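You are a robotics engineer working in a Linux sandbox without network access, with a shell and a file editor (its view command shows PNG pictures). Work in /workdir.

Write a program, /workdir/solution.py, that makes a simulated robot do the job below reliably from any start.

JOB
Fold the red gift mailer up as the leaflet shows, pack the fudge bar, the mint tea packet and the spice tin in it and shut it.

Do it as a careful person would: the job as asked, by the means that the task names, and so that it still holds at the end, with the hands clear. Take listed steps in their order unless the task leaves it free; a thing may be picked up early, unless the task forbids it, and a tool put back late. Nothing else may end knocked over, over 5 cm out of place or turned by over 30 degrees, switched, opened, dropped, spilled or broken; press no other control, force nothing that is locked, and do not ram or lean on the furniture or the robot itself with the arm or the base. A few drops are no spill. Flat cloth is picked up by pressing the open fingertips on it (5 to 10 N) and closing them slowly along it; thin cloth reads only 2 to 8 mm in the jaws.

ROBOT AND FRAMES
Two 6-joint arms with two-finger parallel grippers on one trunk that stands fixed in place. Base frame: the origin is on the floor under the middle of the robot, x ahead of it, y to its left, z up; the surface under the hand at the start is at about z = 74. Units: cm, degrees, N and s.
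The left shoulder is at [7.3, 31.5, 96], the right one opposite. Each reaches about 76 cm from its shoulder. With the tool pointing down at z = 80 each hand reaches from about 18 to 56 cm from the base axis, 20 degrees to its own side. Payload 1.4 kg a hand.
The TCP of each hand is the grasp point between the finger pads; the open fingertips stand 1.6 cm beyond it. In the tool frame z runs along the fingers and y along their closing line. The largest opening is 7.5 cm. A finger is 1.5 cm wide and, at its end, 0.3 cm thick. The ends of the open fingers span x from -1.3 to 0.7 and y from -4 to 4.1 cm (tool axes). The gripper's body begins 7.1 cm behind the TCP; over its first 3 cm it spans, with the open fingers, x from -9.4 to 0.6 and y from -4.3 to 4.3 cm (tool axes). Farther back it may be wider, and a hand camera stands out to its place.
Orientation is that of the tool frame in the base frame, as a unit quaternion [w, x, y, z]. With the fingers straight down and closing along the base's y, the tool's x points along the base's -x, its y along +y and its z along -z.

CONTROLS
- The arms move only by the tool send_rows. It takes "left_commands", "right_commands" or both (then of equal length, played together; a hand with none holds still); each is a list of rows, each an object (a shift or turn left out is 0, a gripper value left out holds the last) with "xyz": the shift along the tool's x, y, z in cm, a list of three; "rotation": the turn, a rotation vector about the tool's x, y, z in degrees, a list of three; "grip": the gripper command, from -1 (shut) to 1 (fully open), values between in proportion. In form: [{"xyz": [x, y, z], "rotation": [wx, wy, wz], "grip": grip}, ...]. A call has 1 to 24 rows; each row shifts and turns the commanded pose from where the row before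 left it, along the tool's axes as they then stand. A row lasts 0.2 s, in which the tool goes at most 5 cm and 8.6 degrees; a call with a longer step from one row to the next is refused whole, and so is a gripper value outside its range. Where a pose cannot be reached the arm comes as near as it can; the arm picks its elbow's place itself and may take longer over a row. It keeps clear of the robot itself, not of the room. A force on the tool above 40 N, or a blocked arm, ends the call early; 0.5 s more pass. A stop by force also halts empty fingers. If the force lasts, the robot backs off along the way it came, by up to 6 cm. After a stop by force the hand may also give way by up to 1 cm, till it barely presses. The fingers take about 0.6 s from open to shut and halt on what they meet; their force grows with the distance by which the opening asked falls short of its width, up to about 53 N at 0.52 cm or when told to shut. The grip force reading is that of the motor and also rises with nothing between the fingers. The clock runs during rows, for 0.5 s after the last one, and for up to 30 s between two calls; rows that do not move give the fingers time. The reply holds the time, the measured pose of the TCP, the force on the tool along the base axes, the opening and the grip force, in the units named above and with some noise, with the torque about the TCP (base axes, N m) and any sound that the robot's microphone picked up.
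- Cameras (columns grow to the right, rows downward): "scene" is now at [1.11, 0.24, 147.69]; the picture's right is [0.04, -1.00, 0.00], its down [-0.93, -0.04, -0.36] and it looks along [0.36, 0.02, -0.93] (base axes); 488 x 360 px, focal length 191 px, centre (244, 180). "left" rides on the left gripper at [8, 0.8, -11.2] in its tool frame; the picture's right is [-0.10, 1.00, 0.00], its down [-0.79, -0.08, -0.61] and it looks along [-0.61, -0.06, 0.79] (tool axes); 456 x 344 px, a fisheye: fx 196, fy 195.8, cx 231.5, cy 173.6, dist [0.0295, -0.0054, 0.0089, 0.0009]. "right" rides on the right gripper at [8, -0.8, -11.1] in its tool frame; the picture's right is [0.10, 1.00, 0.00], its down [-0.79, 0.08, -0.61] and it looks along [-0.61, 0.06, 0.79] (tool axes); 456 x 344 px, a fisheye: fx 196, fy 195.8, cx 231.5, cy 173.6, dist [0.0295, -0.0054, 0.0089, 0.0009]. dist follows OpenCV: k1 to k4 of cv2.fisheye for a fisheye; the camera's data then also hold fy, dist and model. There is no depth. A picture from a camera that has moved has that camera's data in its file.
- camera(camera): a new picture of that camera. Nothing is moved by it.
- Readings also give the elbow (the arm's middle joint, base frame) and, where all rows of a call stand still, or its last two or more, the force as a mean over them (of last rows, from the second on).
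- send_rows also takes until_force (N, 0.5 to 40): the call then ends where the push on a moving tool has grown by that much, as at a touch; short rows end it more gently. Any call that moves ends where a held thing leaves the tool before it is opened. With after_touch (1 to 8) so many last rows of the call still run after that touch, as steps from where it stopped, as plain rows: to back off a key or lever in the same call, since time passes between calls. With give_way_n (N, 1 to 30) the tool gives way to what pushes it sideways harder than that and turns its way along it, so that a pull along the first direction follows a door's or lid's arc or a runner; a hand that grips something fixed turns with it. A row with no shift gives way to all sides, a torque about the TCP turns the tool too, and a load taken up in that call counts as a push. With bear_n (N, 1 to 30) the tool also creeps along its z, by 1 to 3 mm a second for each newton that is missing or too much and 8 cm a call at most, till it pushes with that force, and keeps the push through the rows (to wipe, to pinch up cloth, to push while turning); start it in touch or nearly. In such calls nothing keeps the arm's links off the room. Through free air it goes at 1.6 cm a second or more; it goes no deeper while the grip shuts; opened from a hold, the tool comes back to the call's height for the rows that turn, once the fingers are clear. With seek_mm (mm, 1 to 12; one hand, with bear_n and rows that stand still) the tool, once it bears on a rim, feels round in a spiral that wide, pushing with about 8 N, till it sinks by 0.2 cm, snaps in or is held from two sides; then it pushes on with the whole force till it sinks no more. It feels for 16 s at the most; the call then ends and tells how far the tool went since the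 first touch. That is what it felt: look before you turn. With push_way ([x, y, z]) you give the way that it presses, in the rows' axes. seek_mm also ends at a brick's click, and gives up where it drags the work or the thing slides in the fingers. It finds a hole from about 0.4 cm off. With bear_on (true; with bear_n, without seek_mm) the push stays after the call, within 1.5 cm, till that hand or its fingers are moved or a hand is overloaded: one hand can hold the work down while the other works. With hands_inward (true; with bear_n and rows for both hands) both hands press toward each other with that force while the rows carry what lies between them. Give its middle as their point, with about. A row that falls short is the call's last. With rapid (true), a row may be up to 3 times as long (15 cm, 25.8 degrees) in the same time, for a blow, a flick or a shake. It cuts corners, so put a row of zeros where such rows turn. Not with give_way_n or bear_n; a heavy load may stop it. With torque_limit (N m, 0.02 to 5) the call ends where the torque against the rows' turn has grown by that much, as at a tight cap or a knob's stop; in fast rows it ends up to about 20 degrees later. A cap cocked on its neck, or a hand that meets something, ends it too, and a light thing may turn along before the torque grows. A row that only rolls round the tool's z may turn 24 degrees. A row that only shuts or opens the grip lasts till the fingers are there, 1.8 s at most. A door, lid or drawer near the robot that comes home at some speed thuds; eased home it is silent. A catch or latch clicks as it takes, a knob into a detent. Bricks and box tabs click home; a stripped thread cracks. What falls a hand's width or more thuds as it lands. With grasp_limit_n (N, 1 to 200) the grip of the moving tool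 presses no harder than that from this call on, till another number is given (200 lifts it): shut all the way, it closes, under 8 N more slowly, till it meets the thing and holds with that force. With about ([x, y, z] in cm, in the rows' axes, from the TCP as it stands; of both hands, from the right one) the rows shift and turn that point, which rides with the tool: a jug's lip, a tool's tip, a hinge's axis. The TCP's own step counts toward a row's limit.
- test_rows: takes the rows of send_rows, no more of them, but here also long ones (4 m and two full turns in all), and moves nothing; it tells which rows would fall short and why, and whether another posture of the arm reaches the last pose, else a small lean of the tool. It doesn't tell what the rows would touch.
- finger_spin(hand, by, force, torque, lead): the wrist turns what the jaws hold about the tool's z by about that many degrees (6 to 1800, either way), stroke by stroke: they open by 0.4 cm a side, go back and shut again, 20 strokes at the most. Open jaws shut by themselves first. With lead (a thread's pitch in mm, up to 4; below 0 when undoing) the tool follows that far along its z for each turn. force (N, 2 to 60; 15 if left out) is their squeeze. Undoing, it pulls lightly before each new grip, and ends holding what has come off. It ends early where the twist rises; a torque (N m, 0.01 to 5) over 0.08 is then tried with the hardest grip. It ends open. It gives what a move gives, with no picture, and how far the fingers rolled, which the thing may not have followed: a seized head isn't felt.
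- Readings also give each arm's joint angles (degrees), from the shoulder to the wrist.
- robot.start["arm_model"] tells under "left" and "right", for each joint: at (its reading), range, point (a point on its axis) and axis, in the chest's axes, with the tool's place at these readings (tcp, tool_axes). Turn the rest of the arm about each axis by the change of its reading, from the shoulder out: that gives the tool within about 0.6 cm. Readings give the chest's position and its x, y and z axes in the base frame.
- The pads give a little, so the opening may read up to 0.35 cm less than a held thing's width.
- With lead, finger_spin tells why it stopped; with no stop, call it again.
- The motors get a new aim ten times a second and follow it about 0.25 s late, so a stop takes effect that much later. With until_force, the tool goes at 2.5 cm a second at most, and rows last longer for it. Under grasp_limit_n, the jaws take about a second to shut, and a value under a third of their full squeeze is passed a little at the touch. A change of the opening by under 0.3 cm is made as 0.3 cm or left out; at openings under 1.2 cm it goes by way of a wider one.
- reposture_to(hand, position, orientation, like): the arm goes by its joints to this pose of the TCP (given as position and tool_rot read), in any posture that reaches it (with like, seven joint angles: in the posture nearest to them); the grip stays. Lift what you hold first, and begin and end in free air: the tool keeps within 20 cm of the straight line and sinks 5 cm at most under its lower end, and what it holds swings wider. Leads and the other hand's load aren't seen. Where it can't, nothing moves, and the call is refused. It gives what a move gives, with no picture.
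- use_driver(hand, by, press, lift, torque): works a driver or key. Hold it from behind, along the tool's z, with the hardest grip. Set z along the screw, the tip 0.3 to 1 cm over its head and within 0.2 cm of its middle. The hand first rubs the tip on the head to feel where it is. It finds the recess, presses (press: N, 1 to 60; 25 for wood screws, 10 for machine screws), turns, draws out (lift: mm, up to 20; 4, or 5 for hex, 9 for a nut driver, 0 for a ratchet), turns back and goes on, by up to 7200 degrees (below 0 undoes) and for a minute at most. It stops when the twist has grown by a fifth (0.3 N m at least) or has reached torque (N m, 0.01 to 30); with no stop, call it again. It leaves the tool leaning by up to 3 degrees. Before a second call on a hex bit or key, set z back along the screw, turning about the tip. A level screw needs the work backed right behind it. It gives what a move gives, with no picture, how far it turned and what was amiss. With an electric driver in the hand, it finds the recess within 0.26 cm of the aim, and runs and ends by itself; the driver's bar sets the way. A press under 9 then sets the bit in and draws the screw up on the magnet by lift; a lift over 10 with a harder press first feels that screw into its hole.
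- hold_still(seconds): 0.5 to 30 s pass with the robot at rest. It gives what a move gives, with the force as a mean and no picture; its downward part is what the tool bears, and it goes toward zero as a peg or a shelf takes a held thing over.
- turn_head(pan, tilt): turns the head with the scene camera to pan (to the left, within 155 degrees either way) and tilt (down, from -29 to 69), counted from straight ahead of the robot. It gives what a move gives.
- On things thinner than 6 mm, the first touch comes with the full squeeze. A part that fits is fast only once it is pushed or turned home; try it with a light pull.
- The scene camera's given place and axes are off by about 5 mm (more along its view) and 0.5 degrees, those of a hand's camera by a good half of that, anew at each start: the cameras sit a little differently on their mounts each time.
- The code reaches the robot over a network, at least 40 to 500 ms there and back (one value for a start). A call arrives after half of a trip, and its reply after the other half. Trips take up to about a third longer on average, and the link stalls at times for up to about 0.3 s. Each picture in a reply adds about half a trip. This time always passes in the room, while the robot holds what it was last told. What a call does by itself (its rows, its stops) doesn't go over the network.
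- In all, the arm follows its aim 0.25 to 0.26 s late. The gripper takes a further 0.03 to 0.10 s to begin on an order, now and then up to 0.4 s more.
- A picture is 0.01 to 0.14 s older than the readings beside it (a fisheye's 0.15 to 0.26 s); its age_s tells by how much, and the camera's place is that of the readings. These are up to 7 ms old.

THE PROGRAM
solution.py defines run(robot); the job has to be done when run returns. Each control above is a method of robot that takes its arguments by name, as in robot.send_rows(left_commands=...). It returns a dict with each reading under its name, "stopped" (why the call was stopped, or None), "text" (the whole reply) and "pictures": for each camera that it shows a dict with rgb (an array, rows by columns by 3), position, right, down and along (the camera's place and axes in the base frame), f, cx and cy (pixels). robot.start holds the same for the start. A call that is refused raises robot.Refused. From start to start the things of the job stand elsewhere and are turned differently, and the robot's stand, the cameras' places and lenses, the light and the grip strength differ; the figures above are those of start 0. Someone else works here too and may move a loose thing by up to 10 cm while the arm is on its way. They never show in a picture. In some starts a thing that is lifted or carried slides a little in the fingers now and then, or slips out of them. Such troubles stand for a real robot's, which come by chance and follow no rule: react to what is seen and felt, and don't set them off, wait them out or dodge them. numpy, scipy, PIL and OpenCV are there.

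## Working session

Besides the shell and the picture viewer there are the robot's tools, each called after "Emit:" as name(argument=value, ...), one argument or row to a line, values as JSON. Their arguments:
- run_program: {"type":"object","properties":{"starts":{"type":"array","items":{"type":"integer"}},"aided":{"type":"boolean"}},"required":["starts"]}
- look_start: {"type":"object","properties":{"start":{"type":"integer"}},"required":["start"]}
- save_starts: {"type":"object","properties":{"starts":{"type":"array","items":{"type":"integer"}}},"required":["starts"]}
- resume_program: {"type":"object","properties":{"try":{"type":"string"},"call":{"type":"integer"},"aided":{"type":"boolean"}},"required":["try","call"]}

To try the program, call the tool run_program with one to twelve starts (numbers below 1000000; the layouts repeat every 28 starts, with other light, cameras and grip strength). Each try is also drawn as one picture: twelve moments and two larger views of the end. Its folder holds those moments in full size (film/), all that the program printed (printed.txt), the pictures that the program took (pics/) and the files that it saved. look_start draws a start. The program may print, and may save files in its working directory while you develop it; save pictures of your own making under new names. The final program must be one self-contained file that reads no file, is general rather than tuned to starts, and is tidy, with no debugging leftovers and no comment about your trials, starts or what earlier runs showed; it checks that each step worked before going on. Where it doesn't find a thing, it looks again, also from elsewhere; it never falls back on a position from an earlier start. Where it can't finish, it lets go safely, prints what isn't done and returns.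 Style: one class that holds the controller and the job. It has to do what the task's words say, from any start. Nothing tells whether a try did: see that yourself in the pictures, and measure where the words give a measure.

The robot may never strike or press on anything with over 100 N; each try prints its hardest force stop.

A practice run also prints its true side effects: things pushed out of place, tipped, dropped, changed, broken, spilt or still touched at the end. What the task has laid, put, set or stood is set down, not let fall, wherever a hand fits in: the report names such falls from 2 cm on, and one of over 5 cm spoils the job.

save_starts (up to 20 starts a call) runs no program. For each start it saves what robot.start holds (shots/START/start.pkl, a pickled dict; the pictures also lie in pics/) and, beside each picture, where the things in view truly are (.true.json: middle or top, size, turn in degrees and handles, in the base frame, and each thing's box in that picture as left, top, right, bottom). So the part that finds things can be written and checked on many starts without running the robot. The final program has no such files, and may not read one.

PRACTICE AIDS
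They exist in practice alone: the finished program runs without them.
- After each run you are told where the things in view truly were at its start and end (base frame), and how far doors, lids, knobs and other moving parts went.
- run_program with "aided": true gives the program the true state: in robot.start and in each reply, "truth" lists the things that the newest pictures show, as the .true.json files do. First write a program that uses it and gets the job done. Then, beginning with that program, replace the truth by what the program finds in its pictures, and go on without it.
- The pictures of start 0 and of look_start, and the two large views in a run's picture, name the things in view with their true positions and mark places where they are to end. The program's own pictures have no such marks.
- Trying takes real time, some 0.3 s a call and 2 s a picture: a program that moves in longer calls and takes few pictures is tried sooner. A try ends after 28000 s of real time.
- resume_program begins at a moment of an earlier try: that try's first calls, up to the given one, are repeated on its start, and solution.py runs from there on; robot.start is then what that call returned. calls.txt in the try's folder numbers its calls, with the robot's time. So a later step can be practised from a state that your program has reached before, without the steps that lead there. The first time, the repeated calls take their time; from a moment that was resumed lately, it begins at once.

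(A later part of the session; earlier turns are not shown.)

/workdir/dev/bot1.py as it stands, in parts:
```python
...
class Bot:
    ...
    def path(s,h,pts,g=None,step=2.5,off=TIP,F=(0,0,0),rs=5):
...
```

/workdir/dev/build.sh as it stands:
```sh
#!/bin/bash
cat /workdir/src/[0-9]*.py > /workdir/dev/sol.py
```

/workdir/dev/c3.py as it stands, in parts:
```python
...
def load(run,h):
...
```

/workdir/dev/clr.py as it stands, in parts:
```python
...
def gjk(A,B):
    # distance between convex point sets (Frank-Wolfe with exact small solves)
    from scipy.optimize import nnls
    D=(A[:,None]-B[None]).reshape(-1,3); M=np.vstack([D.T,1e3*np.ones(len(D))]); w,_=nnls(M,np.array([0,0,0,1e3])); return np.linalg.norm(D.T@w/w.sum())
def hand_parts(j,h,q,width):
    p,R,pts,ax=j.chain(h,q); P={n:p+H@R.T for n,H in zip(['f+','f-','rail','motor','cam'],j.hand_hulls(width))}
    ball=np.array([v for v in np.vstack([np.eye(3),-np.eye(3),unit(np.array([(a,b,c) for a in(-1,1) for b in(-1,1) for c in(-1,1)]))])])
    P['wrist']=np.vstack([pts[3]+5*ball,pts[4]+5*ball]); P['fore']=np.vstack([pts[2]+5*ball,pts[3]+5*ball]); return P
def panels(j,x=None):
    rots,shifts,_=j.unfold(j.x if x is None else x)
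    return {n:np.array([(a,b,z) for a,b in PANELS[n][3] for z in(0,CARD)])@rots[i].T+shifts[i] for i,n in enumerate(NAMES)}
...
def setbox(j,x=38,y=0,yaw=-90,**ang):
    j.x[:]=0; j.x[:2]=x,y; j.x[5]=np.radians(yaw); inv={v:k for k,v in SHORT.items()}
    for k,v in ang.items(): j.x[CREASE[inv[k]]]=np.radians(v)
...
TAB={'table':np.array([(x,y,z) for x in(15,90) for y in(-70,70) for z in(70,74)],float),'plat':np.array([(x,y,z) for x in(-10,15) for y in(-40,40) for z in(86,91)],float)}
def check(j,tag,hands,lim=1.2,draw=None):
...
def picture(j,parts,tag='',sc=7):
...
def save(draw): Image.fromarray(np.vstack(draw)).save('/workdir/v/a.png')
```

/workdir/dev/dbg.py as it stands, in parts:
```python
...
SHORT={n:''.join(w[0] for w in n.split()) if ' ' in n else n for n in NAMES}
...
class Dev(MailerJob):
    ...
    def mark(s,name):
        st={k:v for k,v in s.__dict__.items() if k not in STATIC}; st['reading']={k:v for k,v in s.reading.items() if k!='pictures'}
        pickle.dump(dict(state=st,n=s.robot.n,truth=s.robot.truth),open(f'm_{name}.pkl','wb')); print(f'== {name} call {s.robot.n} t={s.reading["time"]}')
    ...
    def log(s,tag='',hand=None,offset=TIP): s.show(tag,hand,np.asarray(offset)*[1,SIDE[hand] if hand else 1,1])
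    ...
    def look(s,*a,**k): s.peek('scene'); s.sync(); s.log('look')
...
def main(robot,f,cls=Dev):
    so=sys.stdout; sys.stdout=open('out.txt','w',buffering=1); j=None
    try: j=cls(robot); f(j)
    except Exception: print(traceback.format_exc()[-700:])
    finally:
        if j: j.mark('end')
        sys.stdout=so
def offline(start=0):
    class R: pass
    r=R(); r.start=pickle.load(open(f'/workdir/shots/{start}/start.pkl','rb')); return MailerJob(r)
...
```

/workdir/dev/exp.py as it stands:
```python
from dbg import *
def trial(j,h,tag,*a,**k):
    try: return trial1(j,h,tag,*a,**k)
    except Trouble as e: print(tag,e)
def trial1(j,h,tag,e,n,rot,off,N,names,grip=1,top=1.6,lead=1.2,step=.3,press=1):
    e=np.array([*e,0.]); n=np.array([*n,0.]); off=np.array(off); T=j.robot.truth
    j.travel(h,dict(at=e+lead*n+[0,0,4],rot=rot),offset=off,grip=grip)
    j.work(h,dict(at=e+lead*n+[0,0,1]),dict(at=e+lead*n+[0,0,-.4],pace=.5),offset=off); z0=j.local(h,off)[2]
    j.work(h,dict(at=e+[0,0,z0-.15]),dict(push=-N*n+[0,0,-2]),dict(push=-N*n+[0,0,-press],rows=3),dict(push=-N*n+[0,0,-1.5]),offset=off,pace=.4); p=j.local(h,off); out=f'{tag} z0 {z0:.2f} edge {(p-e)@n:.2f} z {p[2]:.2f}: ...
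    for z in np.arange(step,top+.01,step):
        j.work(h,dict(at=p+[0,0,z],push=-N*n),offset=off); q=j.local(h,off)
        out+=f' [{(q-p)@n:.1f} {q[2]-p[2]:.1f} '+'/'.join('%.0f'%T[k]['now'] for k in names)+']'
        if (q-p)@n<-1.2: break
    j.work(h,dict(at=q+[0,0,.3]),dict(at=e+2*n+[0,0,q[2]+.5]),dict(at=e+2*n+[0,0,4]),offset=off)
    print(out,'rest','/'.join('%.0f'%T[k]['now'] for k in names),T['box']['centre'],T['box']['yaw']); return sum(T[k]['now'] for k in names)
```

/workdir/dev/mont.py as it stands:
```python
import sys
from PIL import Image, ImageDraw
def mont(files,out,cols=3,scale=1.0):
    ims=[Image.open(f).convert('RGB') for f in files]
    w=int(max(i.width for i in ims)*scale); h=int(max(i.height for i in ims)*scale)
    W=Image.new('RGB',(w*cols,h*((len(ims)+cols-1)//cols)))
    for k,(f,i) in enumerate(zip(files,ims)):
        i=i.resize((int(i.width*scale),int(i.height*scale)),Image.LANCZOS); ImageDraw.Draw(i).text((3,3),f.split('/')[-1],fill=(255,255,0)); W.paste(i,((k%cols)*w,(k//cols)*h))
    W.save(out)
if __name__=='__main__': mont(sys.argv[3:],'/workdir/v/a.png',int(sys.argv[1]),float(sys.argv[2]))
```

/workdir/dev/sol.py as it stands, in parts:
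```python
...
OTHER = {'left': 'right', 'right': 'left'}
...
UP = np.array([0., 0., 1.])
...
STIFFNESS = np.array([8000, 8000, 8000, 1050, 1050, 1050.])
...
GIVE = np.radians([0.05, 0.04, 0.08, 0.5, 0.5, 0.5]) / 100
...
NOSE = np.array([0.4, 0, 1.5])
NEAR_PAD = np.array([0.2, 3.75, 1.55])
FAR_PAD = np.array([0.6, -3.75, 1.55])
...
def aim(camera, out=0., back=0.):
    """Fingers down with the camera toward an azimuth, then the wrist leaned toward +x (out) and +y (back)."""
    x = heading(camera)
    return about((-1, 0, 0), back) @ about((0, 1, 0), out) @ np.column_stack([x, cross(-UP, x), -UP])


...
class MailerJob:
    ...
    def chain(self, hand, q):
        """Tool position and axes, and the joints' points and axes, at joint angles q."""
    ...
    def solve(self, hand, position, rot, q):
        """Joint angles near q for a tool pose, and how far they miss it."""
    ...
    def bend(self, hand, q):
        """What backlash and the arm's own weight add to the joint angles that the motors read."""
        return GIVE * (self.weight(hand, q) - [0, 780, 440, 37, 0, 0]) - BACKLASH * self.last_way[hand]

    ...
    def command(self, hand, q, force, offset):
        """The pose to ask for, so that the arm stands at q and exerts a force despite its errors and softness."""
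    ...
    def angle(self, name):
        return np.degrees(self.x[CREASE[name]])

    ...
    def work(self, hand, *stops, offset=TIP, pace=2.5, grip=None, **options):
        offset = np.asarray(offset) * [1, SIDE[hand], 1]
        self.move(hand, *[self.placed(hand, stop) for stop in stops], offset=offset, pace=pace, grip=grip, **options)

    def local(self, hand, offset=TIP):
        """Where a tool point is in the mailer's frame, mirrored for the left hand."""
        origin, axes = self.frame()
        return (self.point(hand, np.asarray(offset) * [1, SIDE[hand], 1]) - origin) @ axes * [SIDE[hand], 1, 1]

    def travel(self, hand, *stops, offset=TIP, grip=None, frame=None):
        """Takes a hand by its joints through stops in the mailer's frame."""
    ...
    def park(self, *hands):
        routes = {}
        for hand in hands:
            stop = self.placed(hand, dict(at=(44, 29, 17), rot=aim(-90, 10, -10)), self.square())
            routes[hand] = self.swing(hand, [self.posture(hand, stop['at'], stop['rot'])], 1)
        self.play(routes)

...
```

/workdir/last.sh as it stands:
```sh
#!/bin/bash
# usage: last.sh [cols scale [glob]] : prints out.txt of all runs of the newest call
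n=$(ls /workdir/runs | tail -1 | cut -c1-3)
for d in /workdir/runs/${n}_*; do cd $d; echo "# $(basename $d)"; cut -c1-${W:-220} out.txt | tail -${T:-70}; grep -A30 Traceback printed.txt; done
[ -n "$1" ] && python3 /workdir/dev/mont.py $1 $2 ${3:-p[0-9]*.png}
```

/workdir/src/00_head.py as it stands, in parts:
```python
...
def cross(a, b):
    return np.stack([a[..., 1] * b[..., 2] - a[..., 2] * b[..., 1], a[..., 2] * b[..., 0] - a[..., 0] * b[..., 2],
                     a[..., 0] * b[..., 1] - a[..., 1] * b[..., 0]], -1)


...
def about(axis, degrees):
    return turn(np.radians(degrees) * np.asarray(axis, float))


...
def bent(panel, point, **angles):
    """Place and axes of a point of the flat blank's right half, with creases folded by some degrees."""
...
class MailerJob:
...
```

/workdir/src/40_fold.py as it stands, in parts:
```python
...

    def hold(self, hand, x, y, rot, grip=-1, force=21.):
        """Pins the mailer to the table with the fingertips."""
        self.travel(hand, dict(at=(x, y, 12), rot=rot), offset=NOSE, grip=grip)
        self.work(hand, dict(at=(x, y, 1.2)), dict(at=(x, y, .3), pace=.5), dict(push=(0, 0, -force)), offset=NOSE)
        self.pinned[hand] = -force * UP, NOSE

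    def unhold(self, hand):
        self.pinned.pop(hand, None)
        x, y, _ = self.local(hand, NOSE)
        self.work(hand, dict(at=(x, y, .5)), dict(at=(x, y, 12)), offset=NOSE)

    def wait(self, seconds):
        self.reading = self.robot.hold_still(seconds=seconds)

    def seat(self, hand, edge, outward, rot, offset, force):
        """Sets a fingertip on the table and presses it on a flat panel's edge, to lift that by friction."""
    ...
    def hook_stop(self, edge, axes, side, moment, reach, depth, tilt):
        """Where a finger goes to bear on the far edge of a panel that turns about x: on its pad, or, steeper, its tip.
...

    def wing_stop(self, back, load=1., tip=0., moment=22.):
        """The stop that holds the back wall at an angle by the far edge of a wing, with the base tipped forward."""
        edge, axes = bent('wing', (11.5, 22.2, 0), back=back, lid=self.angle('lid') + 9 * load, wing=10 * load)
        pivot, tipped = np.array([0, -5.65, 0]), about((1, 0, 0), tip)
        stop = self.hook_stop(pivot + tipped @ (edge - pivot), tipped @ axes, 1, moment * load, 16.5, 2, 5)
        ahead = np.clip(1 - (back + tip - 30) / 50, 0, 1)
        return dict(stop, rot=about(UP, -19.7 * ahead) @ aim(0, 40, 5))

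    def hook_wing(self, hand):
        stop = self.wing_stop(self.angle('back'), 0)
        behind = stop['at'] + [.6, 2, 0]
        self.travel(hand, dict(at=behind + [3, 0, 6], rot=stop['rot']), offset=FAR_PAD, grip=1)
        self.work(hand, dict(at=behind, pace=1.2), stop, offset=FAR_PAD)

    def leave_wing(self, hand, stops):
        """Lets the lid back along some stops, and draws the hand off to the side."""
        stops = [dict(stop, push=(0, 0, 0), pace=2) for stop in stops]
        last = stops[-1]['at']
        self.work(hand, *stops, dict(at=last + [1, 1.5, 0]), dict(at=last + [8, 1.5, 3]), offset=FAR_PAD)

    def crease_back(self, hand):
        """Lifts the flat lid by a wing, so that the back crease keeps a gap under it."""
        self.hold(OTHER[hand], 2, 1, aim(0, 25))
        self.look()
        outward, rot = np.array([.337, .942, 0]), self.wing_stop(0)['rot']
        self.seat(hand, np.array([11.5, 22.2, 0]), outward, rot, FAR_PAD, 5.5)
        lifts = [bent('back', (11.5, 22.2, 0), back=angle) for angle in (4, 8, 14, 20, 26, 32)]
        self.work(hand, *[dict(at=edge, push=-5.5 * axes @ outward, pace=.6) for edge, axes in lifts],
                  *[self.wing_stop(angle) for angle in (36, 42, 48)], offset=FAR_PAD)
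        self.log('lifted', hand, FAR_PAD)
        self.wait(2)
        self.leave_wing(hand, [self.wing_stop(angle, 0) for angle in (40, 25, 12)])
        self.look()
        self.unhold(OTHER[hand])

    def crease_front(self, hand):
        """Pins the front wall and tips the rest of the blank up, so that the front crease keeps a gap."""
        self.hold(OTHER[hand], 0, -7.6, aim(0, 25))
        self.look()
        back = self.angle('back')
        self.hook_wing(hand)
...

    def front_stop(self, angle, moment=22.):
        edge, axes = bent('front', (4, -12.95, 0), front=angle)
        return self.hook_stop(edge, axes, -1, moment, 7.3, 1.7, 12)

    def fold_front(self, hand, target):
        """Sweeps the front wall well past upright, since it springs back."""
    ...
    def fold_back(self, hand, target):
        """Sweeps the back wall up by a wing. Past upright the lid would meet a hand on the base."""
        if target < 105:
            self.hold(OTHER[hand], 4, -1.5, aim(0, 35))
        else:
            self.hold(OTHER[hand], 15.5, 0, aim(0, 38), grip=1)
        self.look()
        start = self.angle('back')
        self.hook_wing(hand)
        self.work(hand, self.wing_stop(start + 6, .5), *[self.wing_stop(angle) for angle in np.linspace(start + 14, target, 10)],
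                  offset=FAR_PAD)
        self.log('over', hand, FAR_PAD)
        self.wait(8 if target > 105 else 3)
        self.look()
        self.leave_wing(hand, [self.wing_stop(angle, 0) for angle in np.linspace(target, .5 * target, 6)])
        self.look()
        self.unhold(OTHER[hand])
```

```bash
cd /workdir; python3 - <<'EOF'
s=open('src/40_fold.py').read()
a=s.index('    def wing_stop'); b=s.index('    def front_stop')
s=s[:a]+'''    def wing_stop(self, back, load=1., tip=0., moment=22.):
        """The stop that holds the back wall at an angle by the root of a wing, with the base tipped forward."""
        edge, axes = bent('lid', (9.6, 23.05, 0), back=back, lid=self.angle('lid') + 9 * load)
        pivot, tipped = np.array([0, -5.65, 0]), about((1, 0, 0), tip)
        stop = self.hook_stop(pivot + tipped @ (edge - pivot), tipped @ axes, 1, moment * load, 17.4, 2, 5)
        return dict(stop, rot=aim(0, 40, 5))

    def hook_wing(self, hand):
        stop = self.wing_stop(self.angle('back'), 0)
        behind = stop['at'] + [.8, 2, 0]
        self.travel(hand, dict(at=behind + [3, 0, 6], rot=stop['rot']), offset=FAR_PAD, grip=1)
        self.work(hand, dict(at=behind, pace=1.2), stop, offset=FAR_PAD)

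    def leave_wing(self, hand, stops):
        """Lets the lid back along some stops, and draws the hand off to the side."""
        stops = [dict(stop, push=(0, 0, 0), pace=2) for stop in stops]
        last = stops[-1]['at']
        self.work(hand, *stops, dict(at=last + [1, 1.5, 0]), dict(at=last + [9, 1.5, 3]), offset=FAR_PAD)

    def crease_back(self, hand):
        """Lifts the flat lid by a wing, so that the back crease keeps a gap under it."""
        outward, rot = np.array([.337, .942, 0]), about(UP, -19.7) @ aim(0, 40, 5)
        self.seat(hand, np.array([11.3, 22.27, 0]), outward, rot, FAR_PAD, 6.5)
        lifts = [bent('back', (11.3, 22.27, 0), back=angle) for angle in (4, 8, 14, 20, 26, 32, 39, 46)]
        self.work(hand, *[dict(at=edge, push=-6.5 * axes @ outward, pace=.6) for edge, axes in lifts], offset=FAR_PAD)
        self.log('lifted', hand, FAR_PAD)
        at = self.local(hand, FAR_PAD)
        self.work(hand, dict(at=at), dict(at=at + 2.5 * outward + UP), dict(at=at + [9, 3, 2]), offset=FAR_PAD)
        self.look()

    def crease_front(self, hand):
        """With the front wall pinned, tips the rest of the blank up, so that the front crease keeps a gap."""
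        back = self.angle('back')
        self.hook_wing(hand)
        self.work(hand, self.wing_stop(back + 8, .5), *[self.wing_stop(back + 16, 1, tip, 16) for tip in range(0, 46, 9)],
                  offset=FAR_PAD)
        self.log('tipped', hand, FAR_PAD)
        self.wait(2)
        self.leave_wing(hand, [self.wing_stop(back, 0, tip) for tip in (40, 25, 10, 0)])

'''+s[b:]
s=s.replace("self.hold(OTHER[hand], 15.5, 0, aim(0, 38), grip=1)","self.hold(OTHER[hand], 16, 0, aim(0, 43), grip=.5, force=19)")
open('src/40_fold.py','w').write(s)
EOF
bash dev/build.sh
cat > /tmp/c.py <<'EOF'
import sys; sys.path.insert(0,'/workdir/dev')
from clr import *
j=offline(12); D=[]
for b in (60,90,110,135):
    setbox(j,41,0,front=78,back=b,lid=0); s=j.wing_stop(b); setbox(j,41,0,front=78,back=b,lid=9)
    check(j,f'b{b}',{'left':((16,0,.3),aim(0,43),NOSE,5.6,(0,0,-19)),'right':(s['at'],s['rot'],FAR_PAD,7.5)},draw=D if b==135 else None)
    check(j,f'b{b}',{'left':((20.5,0,.3),aim(-90,5),NOSE,4,(0,0,-28))},draw=D if b==135 else None)
save(D)
EOF
python3 /tmp/c.py
```

```text
b60 | l q[116, 20, 48, -79] f+/lo:0.0 f-/lo:0.0 f+/table:0.0 f-/table:0.0 f-/lt:0.0 f+/lt:0.0 f-/li:0.5 | r q[61, 65, 50, -70] f-/rw:0.0 f-/lid:0.1 f-/flap:0.5 | LR  | cmd 
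b60 | l q[97, 38, 85, 11] f+/table:0.0 f+/li:0.0 f-/li:0.1 f-/table:0.4 f-/lt:0.8
b90 | l q[116, 20, 48, -79] f+/lo:0.0 f-/lo:0.0 f+/table:0.0 f-/table:0.0 f-/lt:0.0 f+/lt:0.0 rail/lw:0.3 | r q[91, 53, 51, -66] f-/rw:0.0 f-/lid:0.3 f-/flap:1.1 | LR  | cmd 
b90 | l q[97, 38, 85, 11] f+/table:0.0 f+/li:0.0 f-/li:0.1 f-/table:0.4 f-/lt:0.8
b110 | l q[116, 20, 48, -79] rail/lw:0.0 f+/lo:0.0 f-/lo:0.0 f+/table:0.0 f-/table:0.0 f-/lt:0.0 f+/lt:0.0 | r q[108, 44, 51, -62] f-/rw:0.0 f-/lid:0.6 | LR  | cmd 
b110 | l q[97, 38, 85, 11] f+/table:0.0 f+/li:0.0 f-/li:0.1 f-/table:0.4 f-/lt:0.8
b135 | l q[116, 20, 48, -79] f+/lo:0.0 f-/lo:0.0 f+/table:0.0 f-/table:0.0 f-/lt:0.0 f+/lt:0.0 f-/li:0.5 | r q[126, 29, 52, -58] f-/rw:0.0 f-/lid:0.8 f+/flap:1.0 | LR  | cmd 
b135 | l q[97, 38, 85, 11] f+/table:0.0 f+/li:0.0 f-/li:0.1 f-/table:0.4 f-/lt:0.8
```

View /workdir/v/a.png

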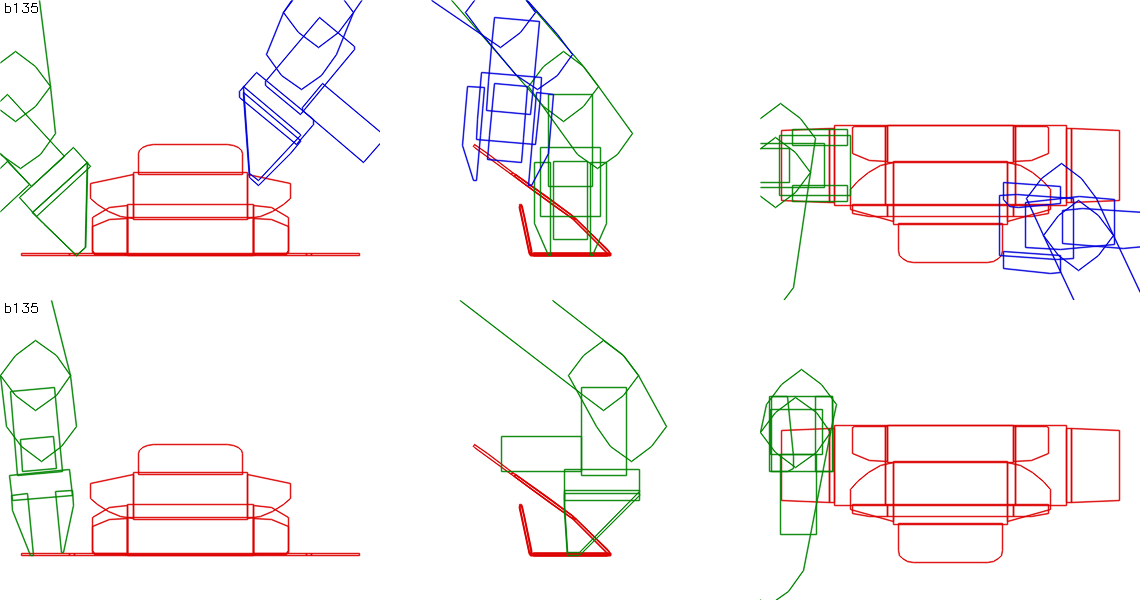

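```bash
cd /workdir; sed -i 's/self.hold(OTHER\[hand\], 16, 0, aim(0, 43), grip=.5, force=19)/self.hold(OTHER[hand], 20.6, 0, aim(-90), grip=.2, force=26)/' src/40_fold.py; bash dev/build.sh
cat > solution.py <<'EOF'
import sys; sys.path.insert(0,'/workdir/dev')
from exp import *
def job(j):
    j.look(); j.hold('left',0,-7.6,aim(0,25)); j.look()
    j.crease_back('right'); j.mark('a')
    j.crease_front('right'); j.unhold('left'); j.look(); j.mark('b')
    j.fold_front('right',134); j.mark('c')
    j.fold_back('right',100); j.mark('d')
    j.fold_back('right',135); j.look(); j.mark('e')
def run(robot): main(robot,job)
EOF
```

```text
(no output)
```

Emit:
resume_program(
  try="021_start12",
  call=35,
  aided=true,
)

```text
start 12: the program ran to its end; ended at 81 s after 9 calls; force stops 0; side effects: treats front is still touched; picture: runs/033_start12/film.png
truly, at the start (base frame, cm): red gift mailer middle [42.2, 1.8, 74.1], turned -96.0 degrees; fudge bar middle [56.1, 19.9, 74.9], turned 15.0 degrees; red gift mailer inside top [42.6, 1.8, 74.3], turned -96.0 degrees; mint tea packet middle [46.1, 33.8, 74.9], turned 78.0 degrees; spice tin middle [44.4, -36.0, 74.9], turned -123.0 degrees; red gift mailer right front ear middle [31.9, -8.7, 74.1], turned to -0.0 degrees (shut 90.0, open 0.0); red gift mailer right wall top middle [40.5, -15.1, 74.1], turned to 0.0 degrees (shut 90.0, open 0.0); red gift mailer right outer wall middle [40.9, -11.1, 74.1], turned to -0.0 degrees (shut 90.0, open 0.0); red gift mailer right inner wall middle [40.1, -19.0, 74.1], turned to 0.0 degrees (shut 90.0, open 0.0); red gift mailer front wall middle [33.0, 2.8, 74.1], turned to -0.0 degrees (shut 90.0, open 0.0); red gift mailer right back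 ear middle [50.1, -10.6, 74.1], turned to 0.0 degrees (shut 90.0, open 0.0); red gift mailer back wall middle [51.5, 0.8, 74.1], turned to -0.0 degrees (shut 90.0, open 0.0); red gift mailer left front ear middle [34.3, 14.2, 74.1], turned to -0.0 degrees (shut 90.0, open 0.0); red gift mailer right lid wing middle [59.4, -11.0, 74.1], turned to 0.0 degrees (shut 90.0, open 0.0); red gift mailer left outer wall middle [43.6, 14.7, 74.1], turned to -0.0 degrees (shut 90.0, open 0.0); red gift mailer lid middle [60.6, -0.1, 74.1], turned to -0.0 degrees (shut 90.0, open 0.0)
truly, at the end (base frame, cm): red gift mailer middle [42.3, 1.8, 74.2], turned -96.0 degrees; fudge bar middle [56.1, 19.9, 74.9], turned 15.0 degrees; red gift mailer inside top [42.7, 1.7, 74.3], turned -96.0 degrees; mint tea packet middle [46.1, 33.8, 74.9], turned 78.0 degrees; spice tin middle [44.4, -36.0, 74.9], turned -123.0 degrees; red gift mailer front wall middle [33.1, 2.7, 74.1], turned to -0.0 degrees (shut 90.0, open 0.0); red gift mailer left front ear middle [34.4, 14.2, 74.2], turned to 0.0 degrees (shut 90.0, open 0.0); red gift mailer right front ear middle [32.0, -8.7, 74.2], turned to 0.0 degrees (shut 90.0, open 0.0); red gift mailer right back ear middle [50.2, -10.6, 74.2], turned to -0.0 degrees (shut 90.0, open 0.0); red gift mailer left outer wall middle [43.6, 14.7, 74.2], turned to 0.1 degrees (shut 90.0, open 0.0); red gift mailer right outer wall middle [40.9, -11.2, 74.2], turned to 0.1 degrees (shut 90.0, open 0.0); red gift mailer right lid wing middle [59.4, -11.0, 74.7], turned to -0.3 degrees (shut 90.0, open 0.0); red gift mailer right inner wall middle [40.1, -19.0, 74.2], turned to -0.0 degrees (shut 90.0, open 0.0); red gift mailer right wall top middle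 [40.5, -15.1, 74.2], turned to -0.0 degrees (shut 90.0, open 0.0); red gift mailer back wall middle [51.5, 0.8, 74.2], turned to 0.0 degrees (shut 90.0, open 0.0); red gift mailer left wall top middle [44.0, 18.7, 74.2], turned to -0.0 degrees (shut 90.0, open 0.0)
truly, parts that move: red gift mailer right front ear turns from 90 (shut) to 0 (open) degrees: -0 at the start, -0 to -0 on the way, 0 at the end; red gift mailer right wall top turns from 90 (shut) to 0 (open) degrees: 0 at the start, 0 to 0 on the way, -0 at the end; red gift mailer right outer wall turns from 90 (shut) to 0 (open) degrees: -0 at the start, -0 to 0.1 on the way, 0.1 at the end; red gift mailer right inner wall turns from 90 (shut) to 0 (open) degrees: 0 at the start, 0 to 0 on the way, -0 at the end; red gift mailer front wall turns from 90 (shut) to 0 (open) degrees: -0 at the start, -0 to -0 on the way, -0 at the end; red gift mailer right back ear turns from 90 (shut) to 0 (open) degrees: 0 at the start, 0 to 0 on the way, -0 at the end; red gift mailer back wall turns from 90 (shut) to 0 (open) degrees: -0 at the start, -0 to -0 on the way, 0 at the end; red gift mailer left front ear turns from 90 (shut) to 0 (open) degrees: -0 at the start, -0 to -0 on the way, 0 at the end
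```

```bash
cd /workdir; W=300 ./last.sh
```

```text
# 033_start12
36 look | 42.2,1.8,74.1 -96 t0 
39 look | 42.3,1.8,74.2 -96 t0 
41 seated d 11.3,22.3,-0.0 at 10.5,21.8,-0.0 F 0,15,-2 | 42.3,1.8,74.2 -96 t0 
42 lifted d 11.3,17.3,12.0 at 11.0,11.6,8.2 F -3,9,-1 | 42.3,1.8,74.2 -96 t0 lid=6
44 look | 42.3,1.8,74.2 -96 t0 lid=6?
== a call 44 t=80.9

                       ~^^^
  File "solution.py", line 6, in job
    j.crease_front('right'); j.unhold('left'); j.look(); j.mark('b')
    ~~~~~~~~~~~~~~^^^^^^^^^
  File "/workdir/dev/sol.py", line 778, in crease_front
    self.hook_wing(hand)
    ~~~~~~~~~~~~~~^^^^^^
  File "/workdir/dev/sol.py", line 755, in hook_wing
    self.travel(hand, dict(at=behind + [3, 0, 6], rot=stop['rot']), offset=FAR_PAD, grip=1)
    ~~~~~~~~~~~^^^^^^^^^^^^^^^^^^^^^^^^^^^^^^^^^^^^^^^^^^^^^^^^^^^^^^^^^^^^^^^^^^^^^^^^^^^^
  File "/workdir/dev/sol.py", line 660, in travel
    raise Trouble(f"the {hand} hand cannot reach {np.round(stop['at']).tolist()}")
sol.Trouble: the right hand cannot reach [65.0, -14.0, 80.0]

== end call 44 t=80.9
```

```bash
cd /workdir; ls runs/033_start12/film; tail -12 runs/033_start12/calls.txt; python3 -c "
from PIL import Image; print(Image.open('runs/033_start12/film.png').size)"
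```

```text
00_53s.png
01_57s.png
02_57s.png
03_64s.png
04_65s.png
05_65s.png
06_72s.png
07_72s.png
08_78s.png
09_81s.png
10_81s.png
11_81s.png
33 53.0 s send_rows
34 53.3 s camera
35 56.7 s send_rows
36 57.0 s camera
37 61.0 s send_rows
38 64.3 s send_rows
39 64.6 s camera
40 68.8 s send_rows
41 72.5 s send_rows
42 78.1 s send_rows
43 80.9 s send_rows
44 81.2 s camera
(1280, 1000)
```

View /workdir/runs/033_start12/film.png

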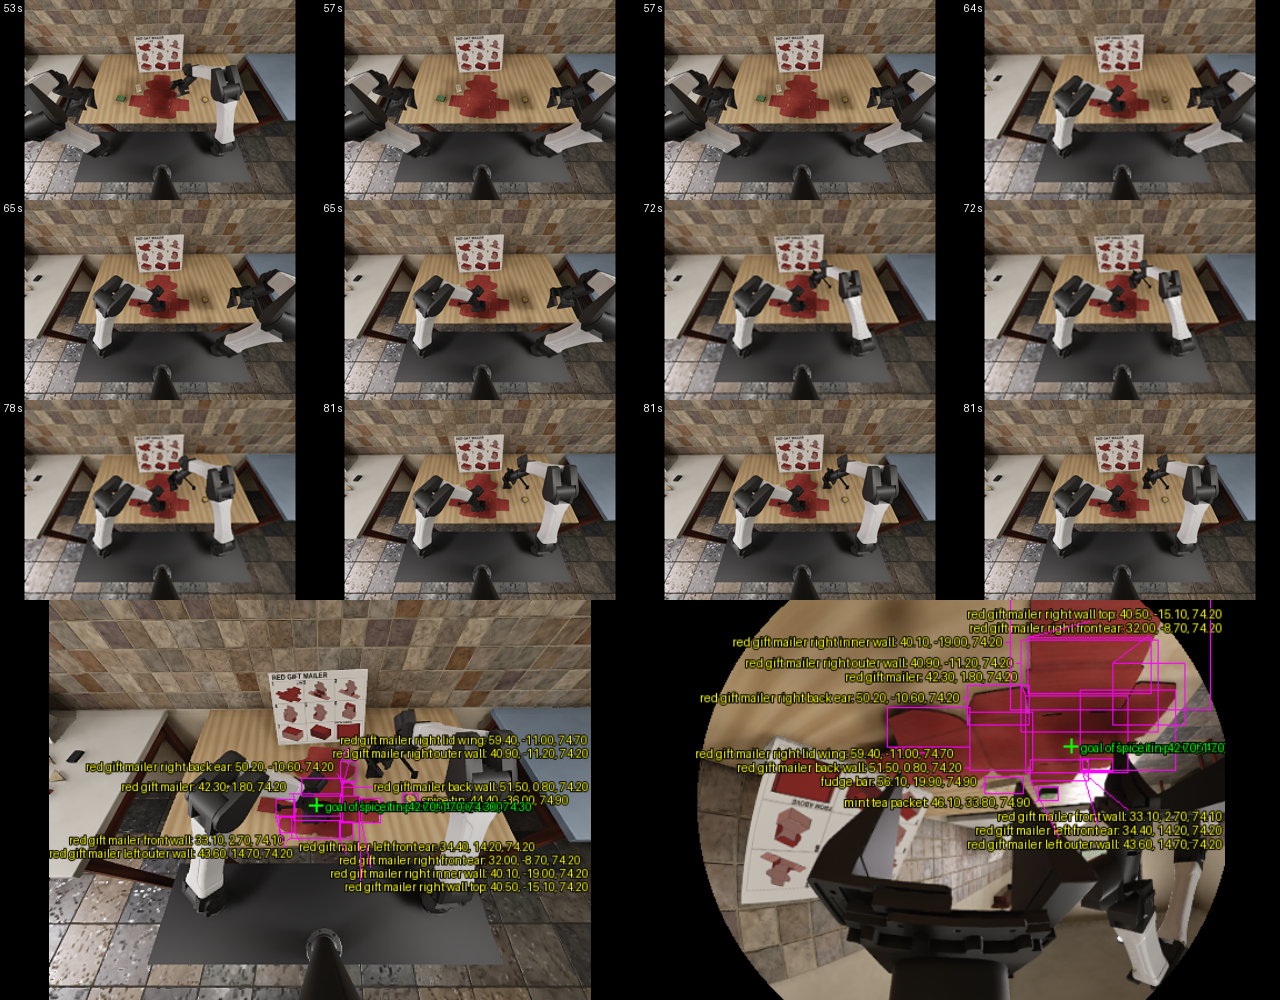

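```bash
cd /workdir; python3 - <<'EOF'
s=open('src/40_fold.py').read()
a=s.index('    def crease_back'); b=s.index('    def front_stop')
s=s[:a]+'''    def crease_back(self, hand, force=6.6):
        """Pins the back wall and lifts the blank's front edge by friction, so that the back crease keeps a bend."""
        self.hold(OTHER[hand], 0, 9.5, aim(0, 28))
        self.look()
        edge, pivot = np.array([3, -12.95, 0]), np.array([0, 5.65, 0])
        self.seat(hand, edge, np.array([0, -1, 0]), aim(0, 15, -5), NEAR_PAD, force)
        lifts = [about((-1, 0, 0), angle) for angle in (3, 7, 12, 18, 24, 31, 38, 46)]
        self.work(hand, *[dict(at=pivot + lift @ (edge - pivot), push=force * lift[:, 1], pace=.7) for lift in lifts],
                  offset=NEAR_PAD)
        self.log('lifted', hand, NEAR_PAD)
        self.wait(2)
        at = self.local(hand, NEAR_PAD)
        self.work(hand, dict(at=at), dict(at=at + [0, -1, 3]), dict(at=at + [14, 0, 6]), offset=NEAR_PAD)
        self.look()
        self.unhold(OTHER[hand])

    def crease_front(self, hand):
        """Pins the front wall and tips the rest of the blank up, so that the front crease keeps a bend."""
        self.hold(OTHER[hand], 0, -7.8, aim(0, 25))
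        self.look()
        back = self.angle('back')
        self.hook_wing(hand)
        self.work(hand, self.wing_stop(back + 8, .5), *[self.wing_stop(back + 16, 1, tip, 16) for tip in range(0, 46, 9)],
                  offset=FAR_PAD)
        self.log('tipped', hand, FAR_PAD)
        self.wait(2)
        self.leave_wing(hand, [self.wing_stop(back, 0, tip) for tip in (40, 25, 10, 0)])
        self.log('down', hand, FAR_PAD)
        self.unhold(OTHER[hand])

'''+s[b:]
s=s.replace("dict(at=behind + [3, 0, 6], rot=stop['rot'])","dict(at=behind + [6, -1, 3], rot=stop['rot'])")
open('src/40_fold.py','w').write(s)
EOF
bash dev/build.sh
cat > solution.py <<'EOF'
import sys; sys.path.insert(0,'/workdir/dev')
from exp import *
def job(j):
    j.look()
    j.crease_back('right'); j.look(); j.mark('a')
    j.crease_front('right'); j.look(); j.mark('b')
    j.fold_front('right',134); j.mark('c')
    j.fold_back('right',100); j.mark('d')
    j.fold_back('right',135); j.look(); j.mark('e')
def run(robot): main(robot,job)
EOF
sed -i 's/traceback.format_exc()\[-700:\]/traceback.format_exc(limit=-4).replace("    ","").replace("^","").replace("~","")[-420:]/' dev/dbg.py
```

```text
(no output)
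```

Emit:
resume_program(
  try="021_start12",
  call=35,
  aided=true,
)

```text
start 12: the program ran to its end; ended at 70 s after 5 calls; force stops 0; side effects: treats back is still touched; picture: runs/034_start12/film.png
truly, at the start (base frame, cm): red gift mailer middle [42.2, 1.8, 74.1], turned -96.0 degrees; fudge bar middle [56.1, 19.9, 74.9], turned 15.0 degrees; red gift mailer inside top [42.6, 1.8, 74.3], turned -96.0 degrees; mint tea packet middle [46.1, 33.8, 74.9], turned 78.0 degrees; spice tin middle [44.4, -36.0, 74.9], turned -123.0 degrees; red gift mailer right front ear middle [31.9, -8.7, 74.1], turned to -0.0 degrees (shut 90.0, open 0.0); red gift mailer right wall top middle [40.5, -15.1, 74.1], turned to 0.0 degrees (shut 90.0, open 0.0); red gift mailer right outer wall middle [40.9, -11.1, 74.1], turned to -0.0 degrees (shut 90.0, open 0.0); red gift mailer right inner wall middle [40.1, -19.0, 74.1], turned to 0.0 degrees (shut 90.0, open 0.0); red gift mailer front wall middle [33.0, 2.8, 74.1], turned to -0.0 degrees (shut 90.0, open 0.0); red gift mailer right back ear middle [50.1, -10.6, 74.1], turned to 0.0 degrees (shut 90.0, open 0.0); red gift mailer back wall middle [51.5, 0.8, 74.1], turned to -0.0 degrees (shut 90.0, open 0.0); red gift mailer left front ear middle [34.3, 14.2, 74.1], turned to -0.0 degrees (shut 90.0, open 0.0); red gift mailer right lid wing middle [59.4, -11.0, 74.1], turned to 0.0 degrees (shut 90.0, open 0.0); red gift mailer left outer wall middle [43.6, 14.7, 74.1], turned to -0.0 degrees (shut 90.0, open 0.0); red gift mailer lid middle [60.6, -0.1, 74.1], turned to -0.0 degrees (shut 90.0, open 0.0)
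truly, at the end (base frame, cm): red gift mailer middle [42.2, 1.8, 74.2], turned -96.0 degrees; fudge bar middle [56.1, 19.9, 74.9], turned 15.0 degrees; red gift mailer inside top [42.6, 1.8, 74.3], turned -96.0 degrees; mint tea packet middle [46.1, 33.8, 74.9], turned 78.0 degrees; spice tin middle [44.4, -36.0, 74.9], turned -123.0 degrees; red gift mailer back wall middle [51.5, 0.8, 74.1], turned to -0.0 degrees (shut 90.0, open 0.0); red gift mailer front wall middle [33.0, 2.8, 74.2], turned to -0.0 degrees (shut 90.0, open 0.0); red gift mailer right front ear middle [31.9, -8.7, 74.2], turned to -0.0 degrees (shut 90.0, open 0.0); red gift mailer lid middle [60.6, -0.1, 74.1], turned to 0.0 degrees (shut 90.0, open 0.0); red gift mailer left back ear middle [52.5, 12.3, 74.2], turned to 0.0 degrees (shut 90.0, open 0.0); red gift mailer right back ear middle [50.2, -10.6, 74.2], turned to 0.0 degrees (shut 90.0, open 0.0); red gift mailer right outer wall middle [40.9, -11.1, 74.2], turned to 0.0 degrees (shut 90.0, open 0.0); red gift mailer left lid wing middle [61.7, 10.7, 74.2], turned to 0.0 degrees (shut 90.0, open 0.0); red gift mailer right lid wing middle [59.4, -11.0, 74.2], turned to 0.0 degrees (shut 90.0, open 0.0); red gift mailer left outer wall middle [43.6, 14.7, 74.2], turned to 0.0 degrees (shut 90.0, open 0.0); red gift mailer right wall top middle [40.5, -15.1, 74.2], turned to -0.0 degrees (shut 90.0, open 0.0)
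truly, parts that move: red gift mailer right front ear turns from 90 (shut) to 0 (open) degrees: -0 at the start, -0 to -0 on the way, -0 at the end; red gift mailer right wall top turns from 90 (shut) to 0 (open) degrees: 0 at the start, 0 to 0 on the way, -0 at the end; red gift mailer right outer wall turns from 90 (shut) to 0 (open) degrees: -0 at the start, -0 to -0 on the way, 0 at the end; red gift mailer right inner wall turns from 90 (shut) to 0 (open) degrees: 0 at the start, 0 to 0 on the way, 0 at the end; red gift mailer front wall turns from 90 (shut) to 0 (open) degrees: -0 at the start, -0 to -0 on the way, -0 at the end; red gift mailer right back ear turns from 90 (shut) to 0 (open) degrees: 0 at the start, 0 to 0 on the way, 0 at the end; red gift mailer back wall turns from 90 (shut) to 0 (open) degrees: -0 at the start, -0 to -0 on the way, -0 at the end; red gift mailer left front ear turns from 90 (shut) to 0 (open) degrees: -0 at the start, -0 to -0 on the way, -0 at the end
```

```bash
cd /workdir; W=300 ./last.sh
```

```text
# 034_start12
36 look | 42.2,1.8,74.1 -96 t0 
39 look | 42.2,1.8,74.2 -96 t0 
NOTE 40 right hand out of reach, approached as far as the arm can row 16 (row 16: the arm would meet the other arm; short by 2.1 cm and 3.0 degrees)
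/dbg.py", line 45, in play
MailerJob.play(s,routes,**kw)

  File "/workdir/dev/sol.py", line 264, in play
self.send(poses, **options)

  File "/workdir/dev/sol.py", line 285, in send
raise Trouble(self.reading['stopped'] or f'{short[0]}: {self.reading[short[0]]}')
sol.Trouble: right hand out of reach, approached as far as the arm can: row 16 (row 16: the arm would meet the other arm; short by 2.1 cm and 3.0 degrees)

== end call 40 t=69.5
```

```bash
cd /workdir; cat > dev/dry.py <<'EOF'
# dry run: ideal arms, reports clearances for each play() call
from clr import *
class Dry(MailerJob):
    def __init__(s,start=12):
        class R: pass
        r=R(); r.start=pickle.load(open(f'/workdir/shots/{start}/start.pkl','rb')); s.ready=False; MailerJob.__init__(s,r); s.ready=True
        s.width={h:7.5 for h in HANDS}; s.cq=dict(s.goal); s.tag=''; s.D=[]; s.quiet=True; s.state=None; s.ignore=()
        s.park(*HANDS); s.quiet=False
    def joints(s,h): return s.goal[h] if s.ready else MailerJob.joints(s,h)
    def read_joints(s,h): return s.goal[h] if s.ready else MailerJob.read_joints(s,h)
    def look(s,*a,**k): pass
    def wait(s,t): pass
    def log(s,tag='',*a):
        if not s.quiet: print('  --',tag)
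    def send(s,poses,**k):
        for h,r in poses.items():
            if r[-1][2] is not None: s.width[h]=3.75*(r[-1][2]+1)
    def snap(s,tag=''): s.D.append(picture(s,{h:hand_parts(s,h,s.goal[h],s.width[h]) for h in HANDS},tag))
    def play(s,routes,**k):
        n=max(len(r) for r in routes.values()); worst={}
        def note(kind,P,Q,lim,i):
            for a,A in P.items():
                for b,B in Q.items():
                    if np.any(A.min(0)-B.max(0)>lim) or np.any(B.min(0)-A.max(0)>lim): continue
                    d=gjk(A,B); key=f'{kind}{a}/{SHORT.get(b,b)}'
                    if d<lim:
                        w=worst.setdefault(key,[d,i,i]); w[0]=min(w[0],d); w[2]=i
        for i in range(n):
            for h,rows in routes.items():
                q,g,F,off=rows[min(i,len(rows)-1)]; p,R=s.command(h,q,F,off); s.cq[h],miss=s.solve(h,p,R,q)
                if g is not None: s.width[h]=3.75*(g+1)
                L=s.arms[h]['limits']; m=np.degrees(np.minimum(s.cq[h]-L[:,0],L[:,1]-s.cq[h]))
                if m.min()<3: w=worst.setdefault(f'{h[0]}:limit J{m.argmin()+1}',[m.min(),i,i]); w[2]=i
                dev=np.linalg.norm(p-s.chain(h,q)[0])
                if dev>13.2: w=worst.setdefault(f'{h[0]}:deviation',[dev,i,i]); w[2]=i
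            if s.quiet or (i%2 and i<n-1): continue
            if s.state: s.state(i/(max(n-1,1)))
            A={h:hand_parts(s,h,s.goal[h],s.width[h]) for h in HANDS}; C={h:hand_parts(s,h,s.cq[h],s.width[h]) for h in HANDS}
            note('LR ',A['left'],A['right'],1.5,i); note('CMD ',C['left'],C['right'],2,i); P=panels(s)
            for h in routes:
                if h in s.pinned and len(routes)>1: continue
                note(h[0]+':',{k:v for k,v in A[h].items() if k[0]!='f' or k=='fore'},{**P,**TAB},1,i); note(h[0]+':cmd ',C[h],{'plat':TAB['plat']},2,i)
                note(h[0]+':',{k:v for k,v in A[h].items() if k in('f+','f-')},{k:v for k,v in P.items() if SHORT[k] not in s.ignore and (v[:,2].max()>TABLE+.5)},.5,i)
        if not s.quiet: print(f"{'+'.join(h[0] for h in routes)} {n}:",'; '.join(f'{k} {d:.1f}@{a}-{b}' for k,(d,a,b) in sorted(worst.items(),key=lambda t:t[1][0])[:7]))
EOF
cat > /tmp/c.py <<'EOF'
import sys; sys.path.insert(0,'/workdir/dev')
from dry import *
j=Dry(); setbox(j,42,2,-96)
j.hold('left',0,9.5,aim(0,28)); j.seat('right',np.array([3,-12.95,0]),np.array([0,-1,0]),aim(0,15,-5),NEAR_PAD,6.6); j.snap()
j.D.append(picture(j,{h:hand_parts(j,h,j.cq[h],j.width[h]) for h in HANDS})); save(j.D)
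EOF
time python3 /tmp/c.py
```

```text
Traceback (most recent call last):
  File "/tmp/c.py", line 4, in <module>
    j.hold('left',0,9.5,aim(0,28)); j.seat('right',np.array([3,-12.95,0]),np.array([0,-1,0]),aim(0,15,-5),NEAR_PAD,6.6); j.snap()
    ~~~~~~^^^^^^^^^^^^^^^^^^^^^^^^
  File "/workdir/dev/sol.py", line 708, in hold
    self.travel(hand, dict(at=(x, y, 12), rot=rot), offset=NOSE, grip=grip)
    ~~~~~~~~~~~^^^^^^^^^^^^^^^^^^^^^^^^^^^^^^^^^^^^^^^^^^^^^^^^^^^^^^^^^^^^
  File "/workdir/dev/sol.py", line 660, in travel
    raise Trouble(f"the {hand} hand cannot reach {np.round(stop['at']).tolist()}")
sol.Trouble: the left hand cannot reach [51.0, 1.0, 86.0]

real	0m0.523s
user	0m0.500s
sys	0m0.115s
```

View /workdir/v/a.png

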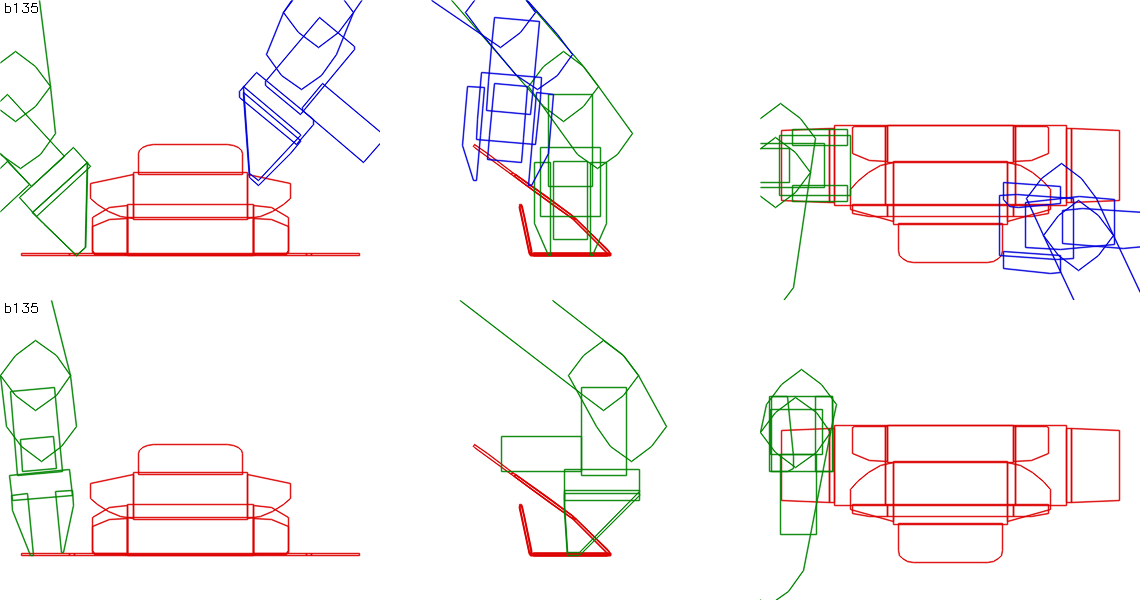

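```bash
cd /workdir; cat > /tmp/c.py <<'EOF'
import sys; sys.path.insert(0,'/workdir/dev')
from dry import *
for hold,rot,x,r2 in (((0,9.5),aim(0,28),3,aim(0,15,-5)),((0,8.5),aim(0,35,-5),3,aim(0,30,-5)),((1,8.5),aim(-45,25,-10),3,aim(0,30,-5))):
    j=Dry(); setbox(j,40,0,-90); print(hold)
    j.hold('left',*hold,rot); j.seat('right',np.array([x,-12.95,0]),np.array([0,-1,0]),r2,NEAR_PAD,6.6); j.snap()
    if x==3 and hold[1]==9.5: j.D.append(picture(j,{h:hand_parts(j,h,j.cq[h],j.width[h]) for h in HANDS})); save(j.D)
EOF
time python3 /tmp/c.py
```

```text
(0, 9.5)
l 17: 
l 12: 
r 14: 
r+l 14: CMD rail/f- 0.0@10-13; CMD f-/f- 0.7@12-13; CMD motor/f- 0.9@12-13; l:deviation 13.5@8-13
  -- seated
(0, 8.5)
l 17: 
l 12: l:deviation 13.9@11-11
r 14: 
r+l 14: l:deviation 13.9@0-13
  -- seated
(1, 8.5)
l 17: 
l 12: 
r 14: 
r+l 14: l:deviation 13.5@8-13
  -- seated
real	0m1.599s
user	0m1.336s
sys	0m0.153s
```

```bash
cd /workdir; python3 - <<'EOF'
s=open('src/40_fold.py').read()
a=s.index('    def hold('); b=s.index('    def wait(')
s=s[:a]+'''    def hold(self, hand, x, y, rot, grip=-1, force=21., above=8.):
        """Pins the mailer to the table with the fingertips, no harder than the soft arm can bear."""
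        self.travel(hand, dict(at=(x, y, above), rot=rot), offset=NOSE, grip=grip)
        p, tool, points, axes = self.chain(hand, self.goal[hand])
        levers = cross(axes, p + tool @ NOSE - above * UP - points)
        force = min(force, 11.3 / np.linalg.norm(levers.T @ (levers[:, 2] * (1 / STIFFNESS + GIVE))))
        self.work(hand, dict(at=(x, y, 1.2)), dict(at=(x, y, .3), pace=.5), dict(push=(0, 0, -force)), offset=NOSE)
        self.pinned[hand] = -force * UP, NOSE
        self.log(f'hold {force:.0f}', hand, NOSE)

    def unhold(self, hand, above=8.):
        self.pinned.pop(hand, None)
        x, y, _ = self.local(hand, NOSE)
        self.work(hand, dict(at=(x, y, .5)), dict(at=(x, y, above)), offset=NOSE)

'''+s[b:]
s=s.replace("self.hold(OTHER[hand], 0, 9.5, aim(0, 28))","self.hold(OTHER[hand], 0, 8.8, aim(0, 33, -8))").replace("aim(0, 15, -5), NEAR_PAD, force)","aim(0, 33, -5), NEAR_PAD, force)")
s=s.replace("""self.hold(OTHER[hand], 4, -1.5, aim(0, 35))""","""self.hold(OTHER[hand], 4, -1.5, aim(0, 35), above=10)""")
s=s.replace("""        self.look()
        self.unhold(OTHER[hand])

    def fold_back""","""        self.look()
        self.unhold(OTHER[hand], 10)

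    def fold_back""")
s=s.replace("""np.linspace(target, .5 * target, 6)])
        self.look()
        self.unhold(OTHER[hand])""","""np.linspace(target, .5 * target, 6)])
        self.look()
        self.unhold(OTHER[hand], 10)""")
open('src/40_fold.py','w').write(s)
EOF
bash dev/build.sh
cat > /tmp/c.py <<'EOF'
import sys; sys.path.insert(0,'/workdir/dev')
from dry import *
j=Dry(); P=(42.2,1.8,-96); setbox(j,*P); j.crease_back('right')
setbox(j,*P,back=15); j.ignore=('rw','lid','flap'); j.crease_front('right')
setbox(j,*P,back=12,front=8); j.fold_front('right',134)
setbox(j,*P,back=12,front=80); j.fold_back('right',100)
setbox(j,*P,back=55,front=80); j.fold_back('right',135)
EOF
time python3 /tmp/c.py
```

```text
l 17: 
l 8: 
  -- hold 14
r 15: 
r+l 14: CMD f-/f- 0.0@10-13; CMD rail/f- 0.0@8-13; CMD f+/f- 1.0@12-13; CMD motor/f- 1.6@13-13
  -- seated
r+l 25: CMD rail/f- 0.0@0-6; CMD f-/f- 0.5@0-2; CMD f+/f- 1.0@0-2; CMD motor/f- 1.6@0-2
  -- lifted
r+l 10: 
l 6: 
l 5: 
l 10: 
  -- hold 21Traceback (most recent call last):
  File "/tmp/c.py", line 4, in <module>
    setbox(j,*P,back=15); j.ignore=('rw','lid','flap'); j.crease_front('right')
                                                        ~~~~~~~~~~~~~~^^^^^^^^^
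  File "/workdir/dev/sol.py", line 789, in crease_front
    self.hook_wing(hand)
    ~~~~~~~~~~~~~~^^^^^^
  File "/workdir/dev/sol.py", line 759, in hook_wing
    self.travel(hand, dict(at=behind + [6, -1, 3], rot=stop['rot']), offset=FAR_PAD, grip=1)
    ~~~~~~~~~~~^^^^^^^^^^^^^^^^^^^^^^^^^^^^^^^^^^^^^^^^^^^^^^^^^^^^^^^^^^^^^^^^^^^^^^^^^^^^^
  File "/workdir/dev/sol.py", line 660, in travel
    raise Trouble(f"the {hand} hand cannot reach {np.round(stop['at']).tolist()}")
sol.Trouble: the right hand cannot reach [64.0, -17.0, 80.0]

real	0m1.104s
user	0m1.149s
sys	0m0.091s
```

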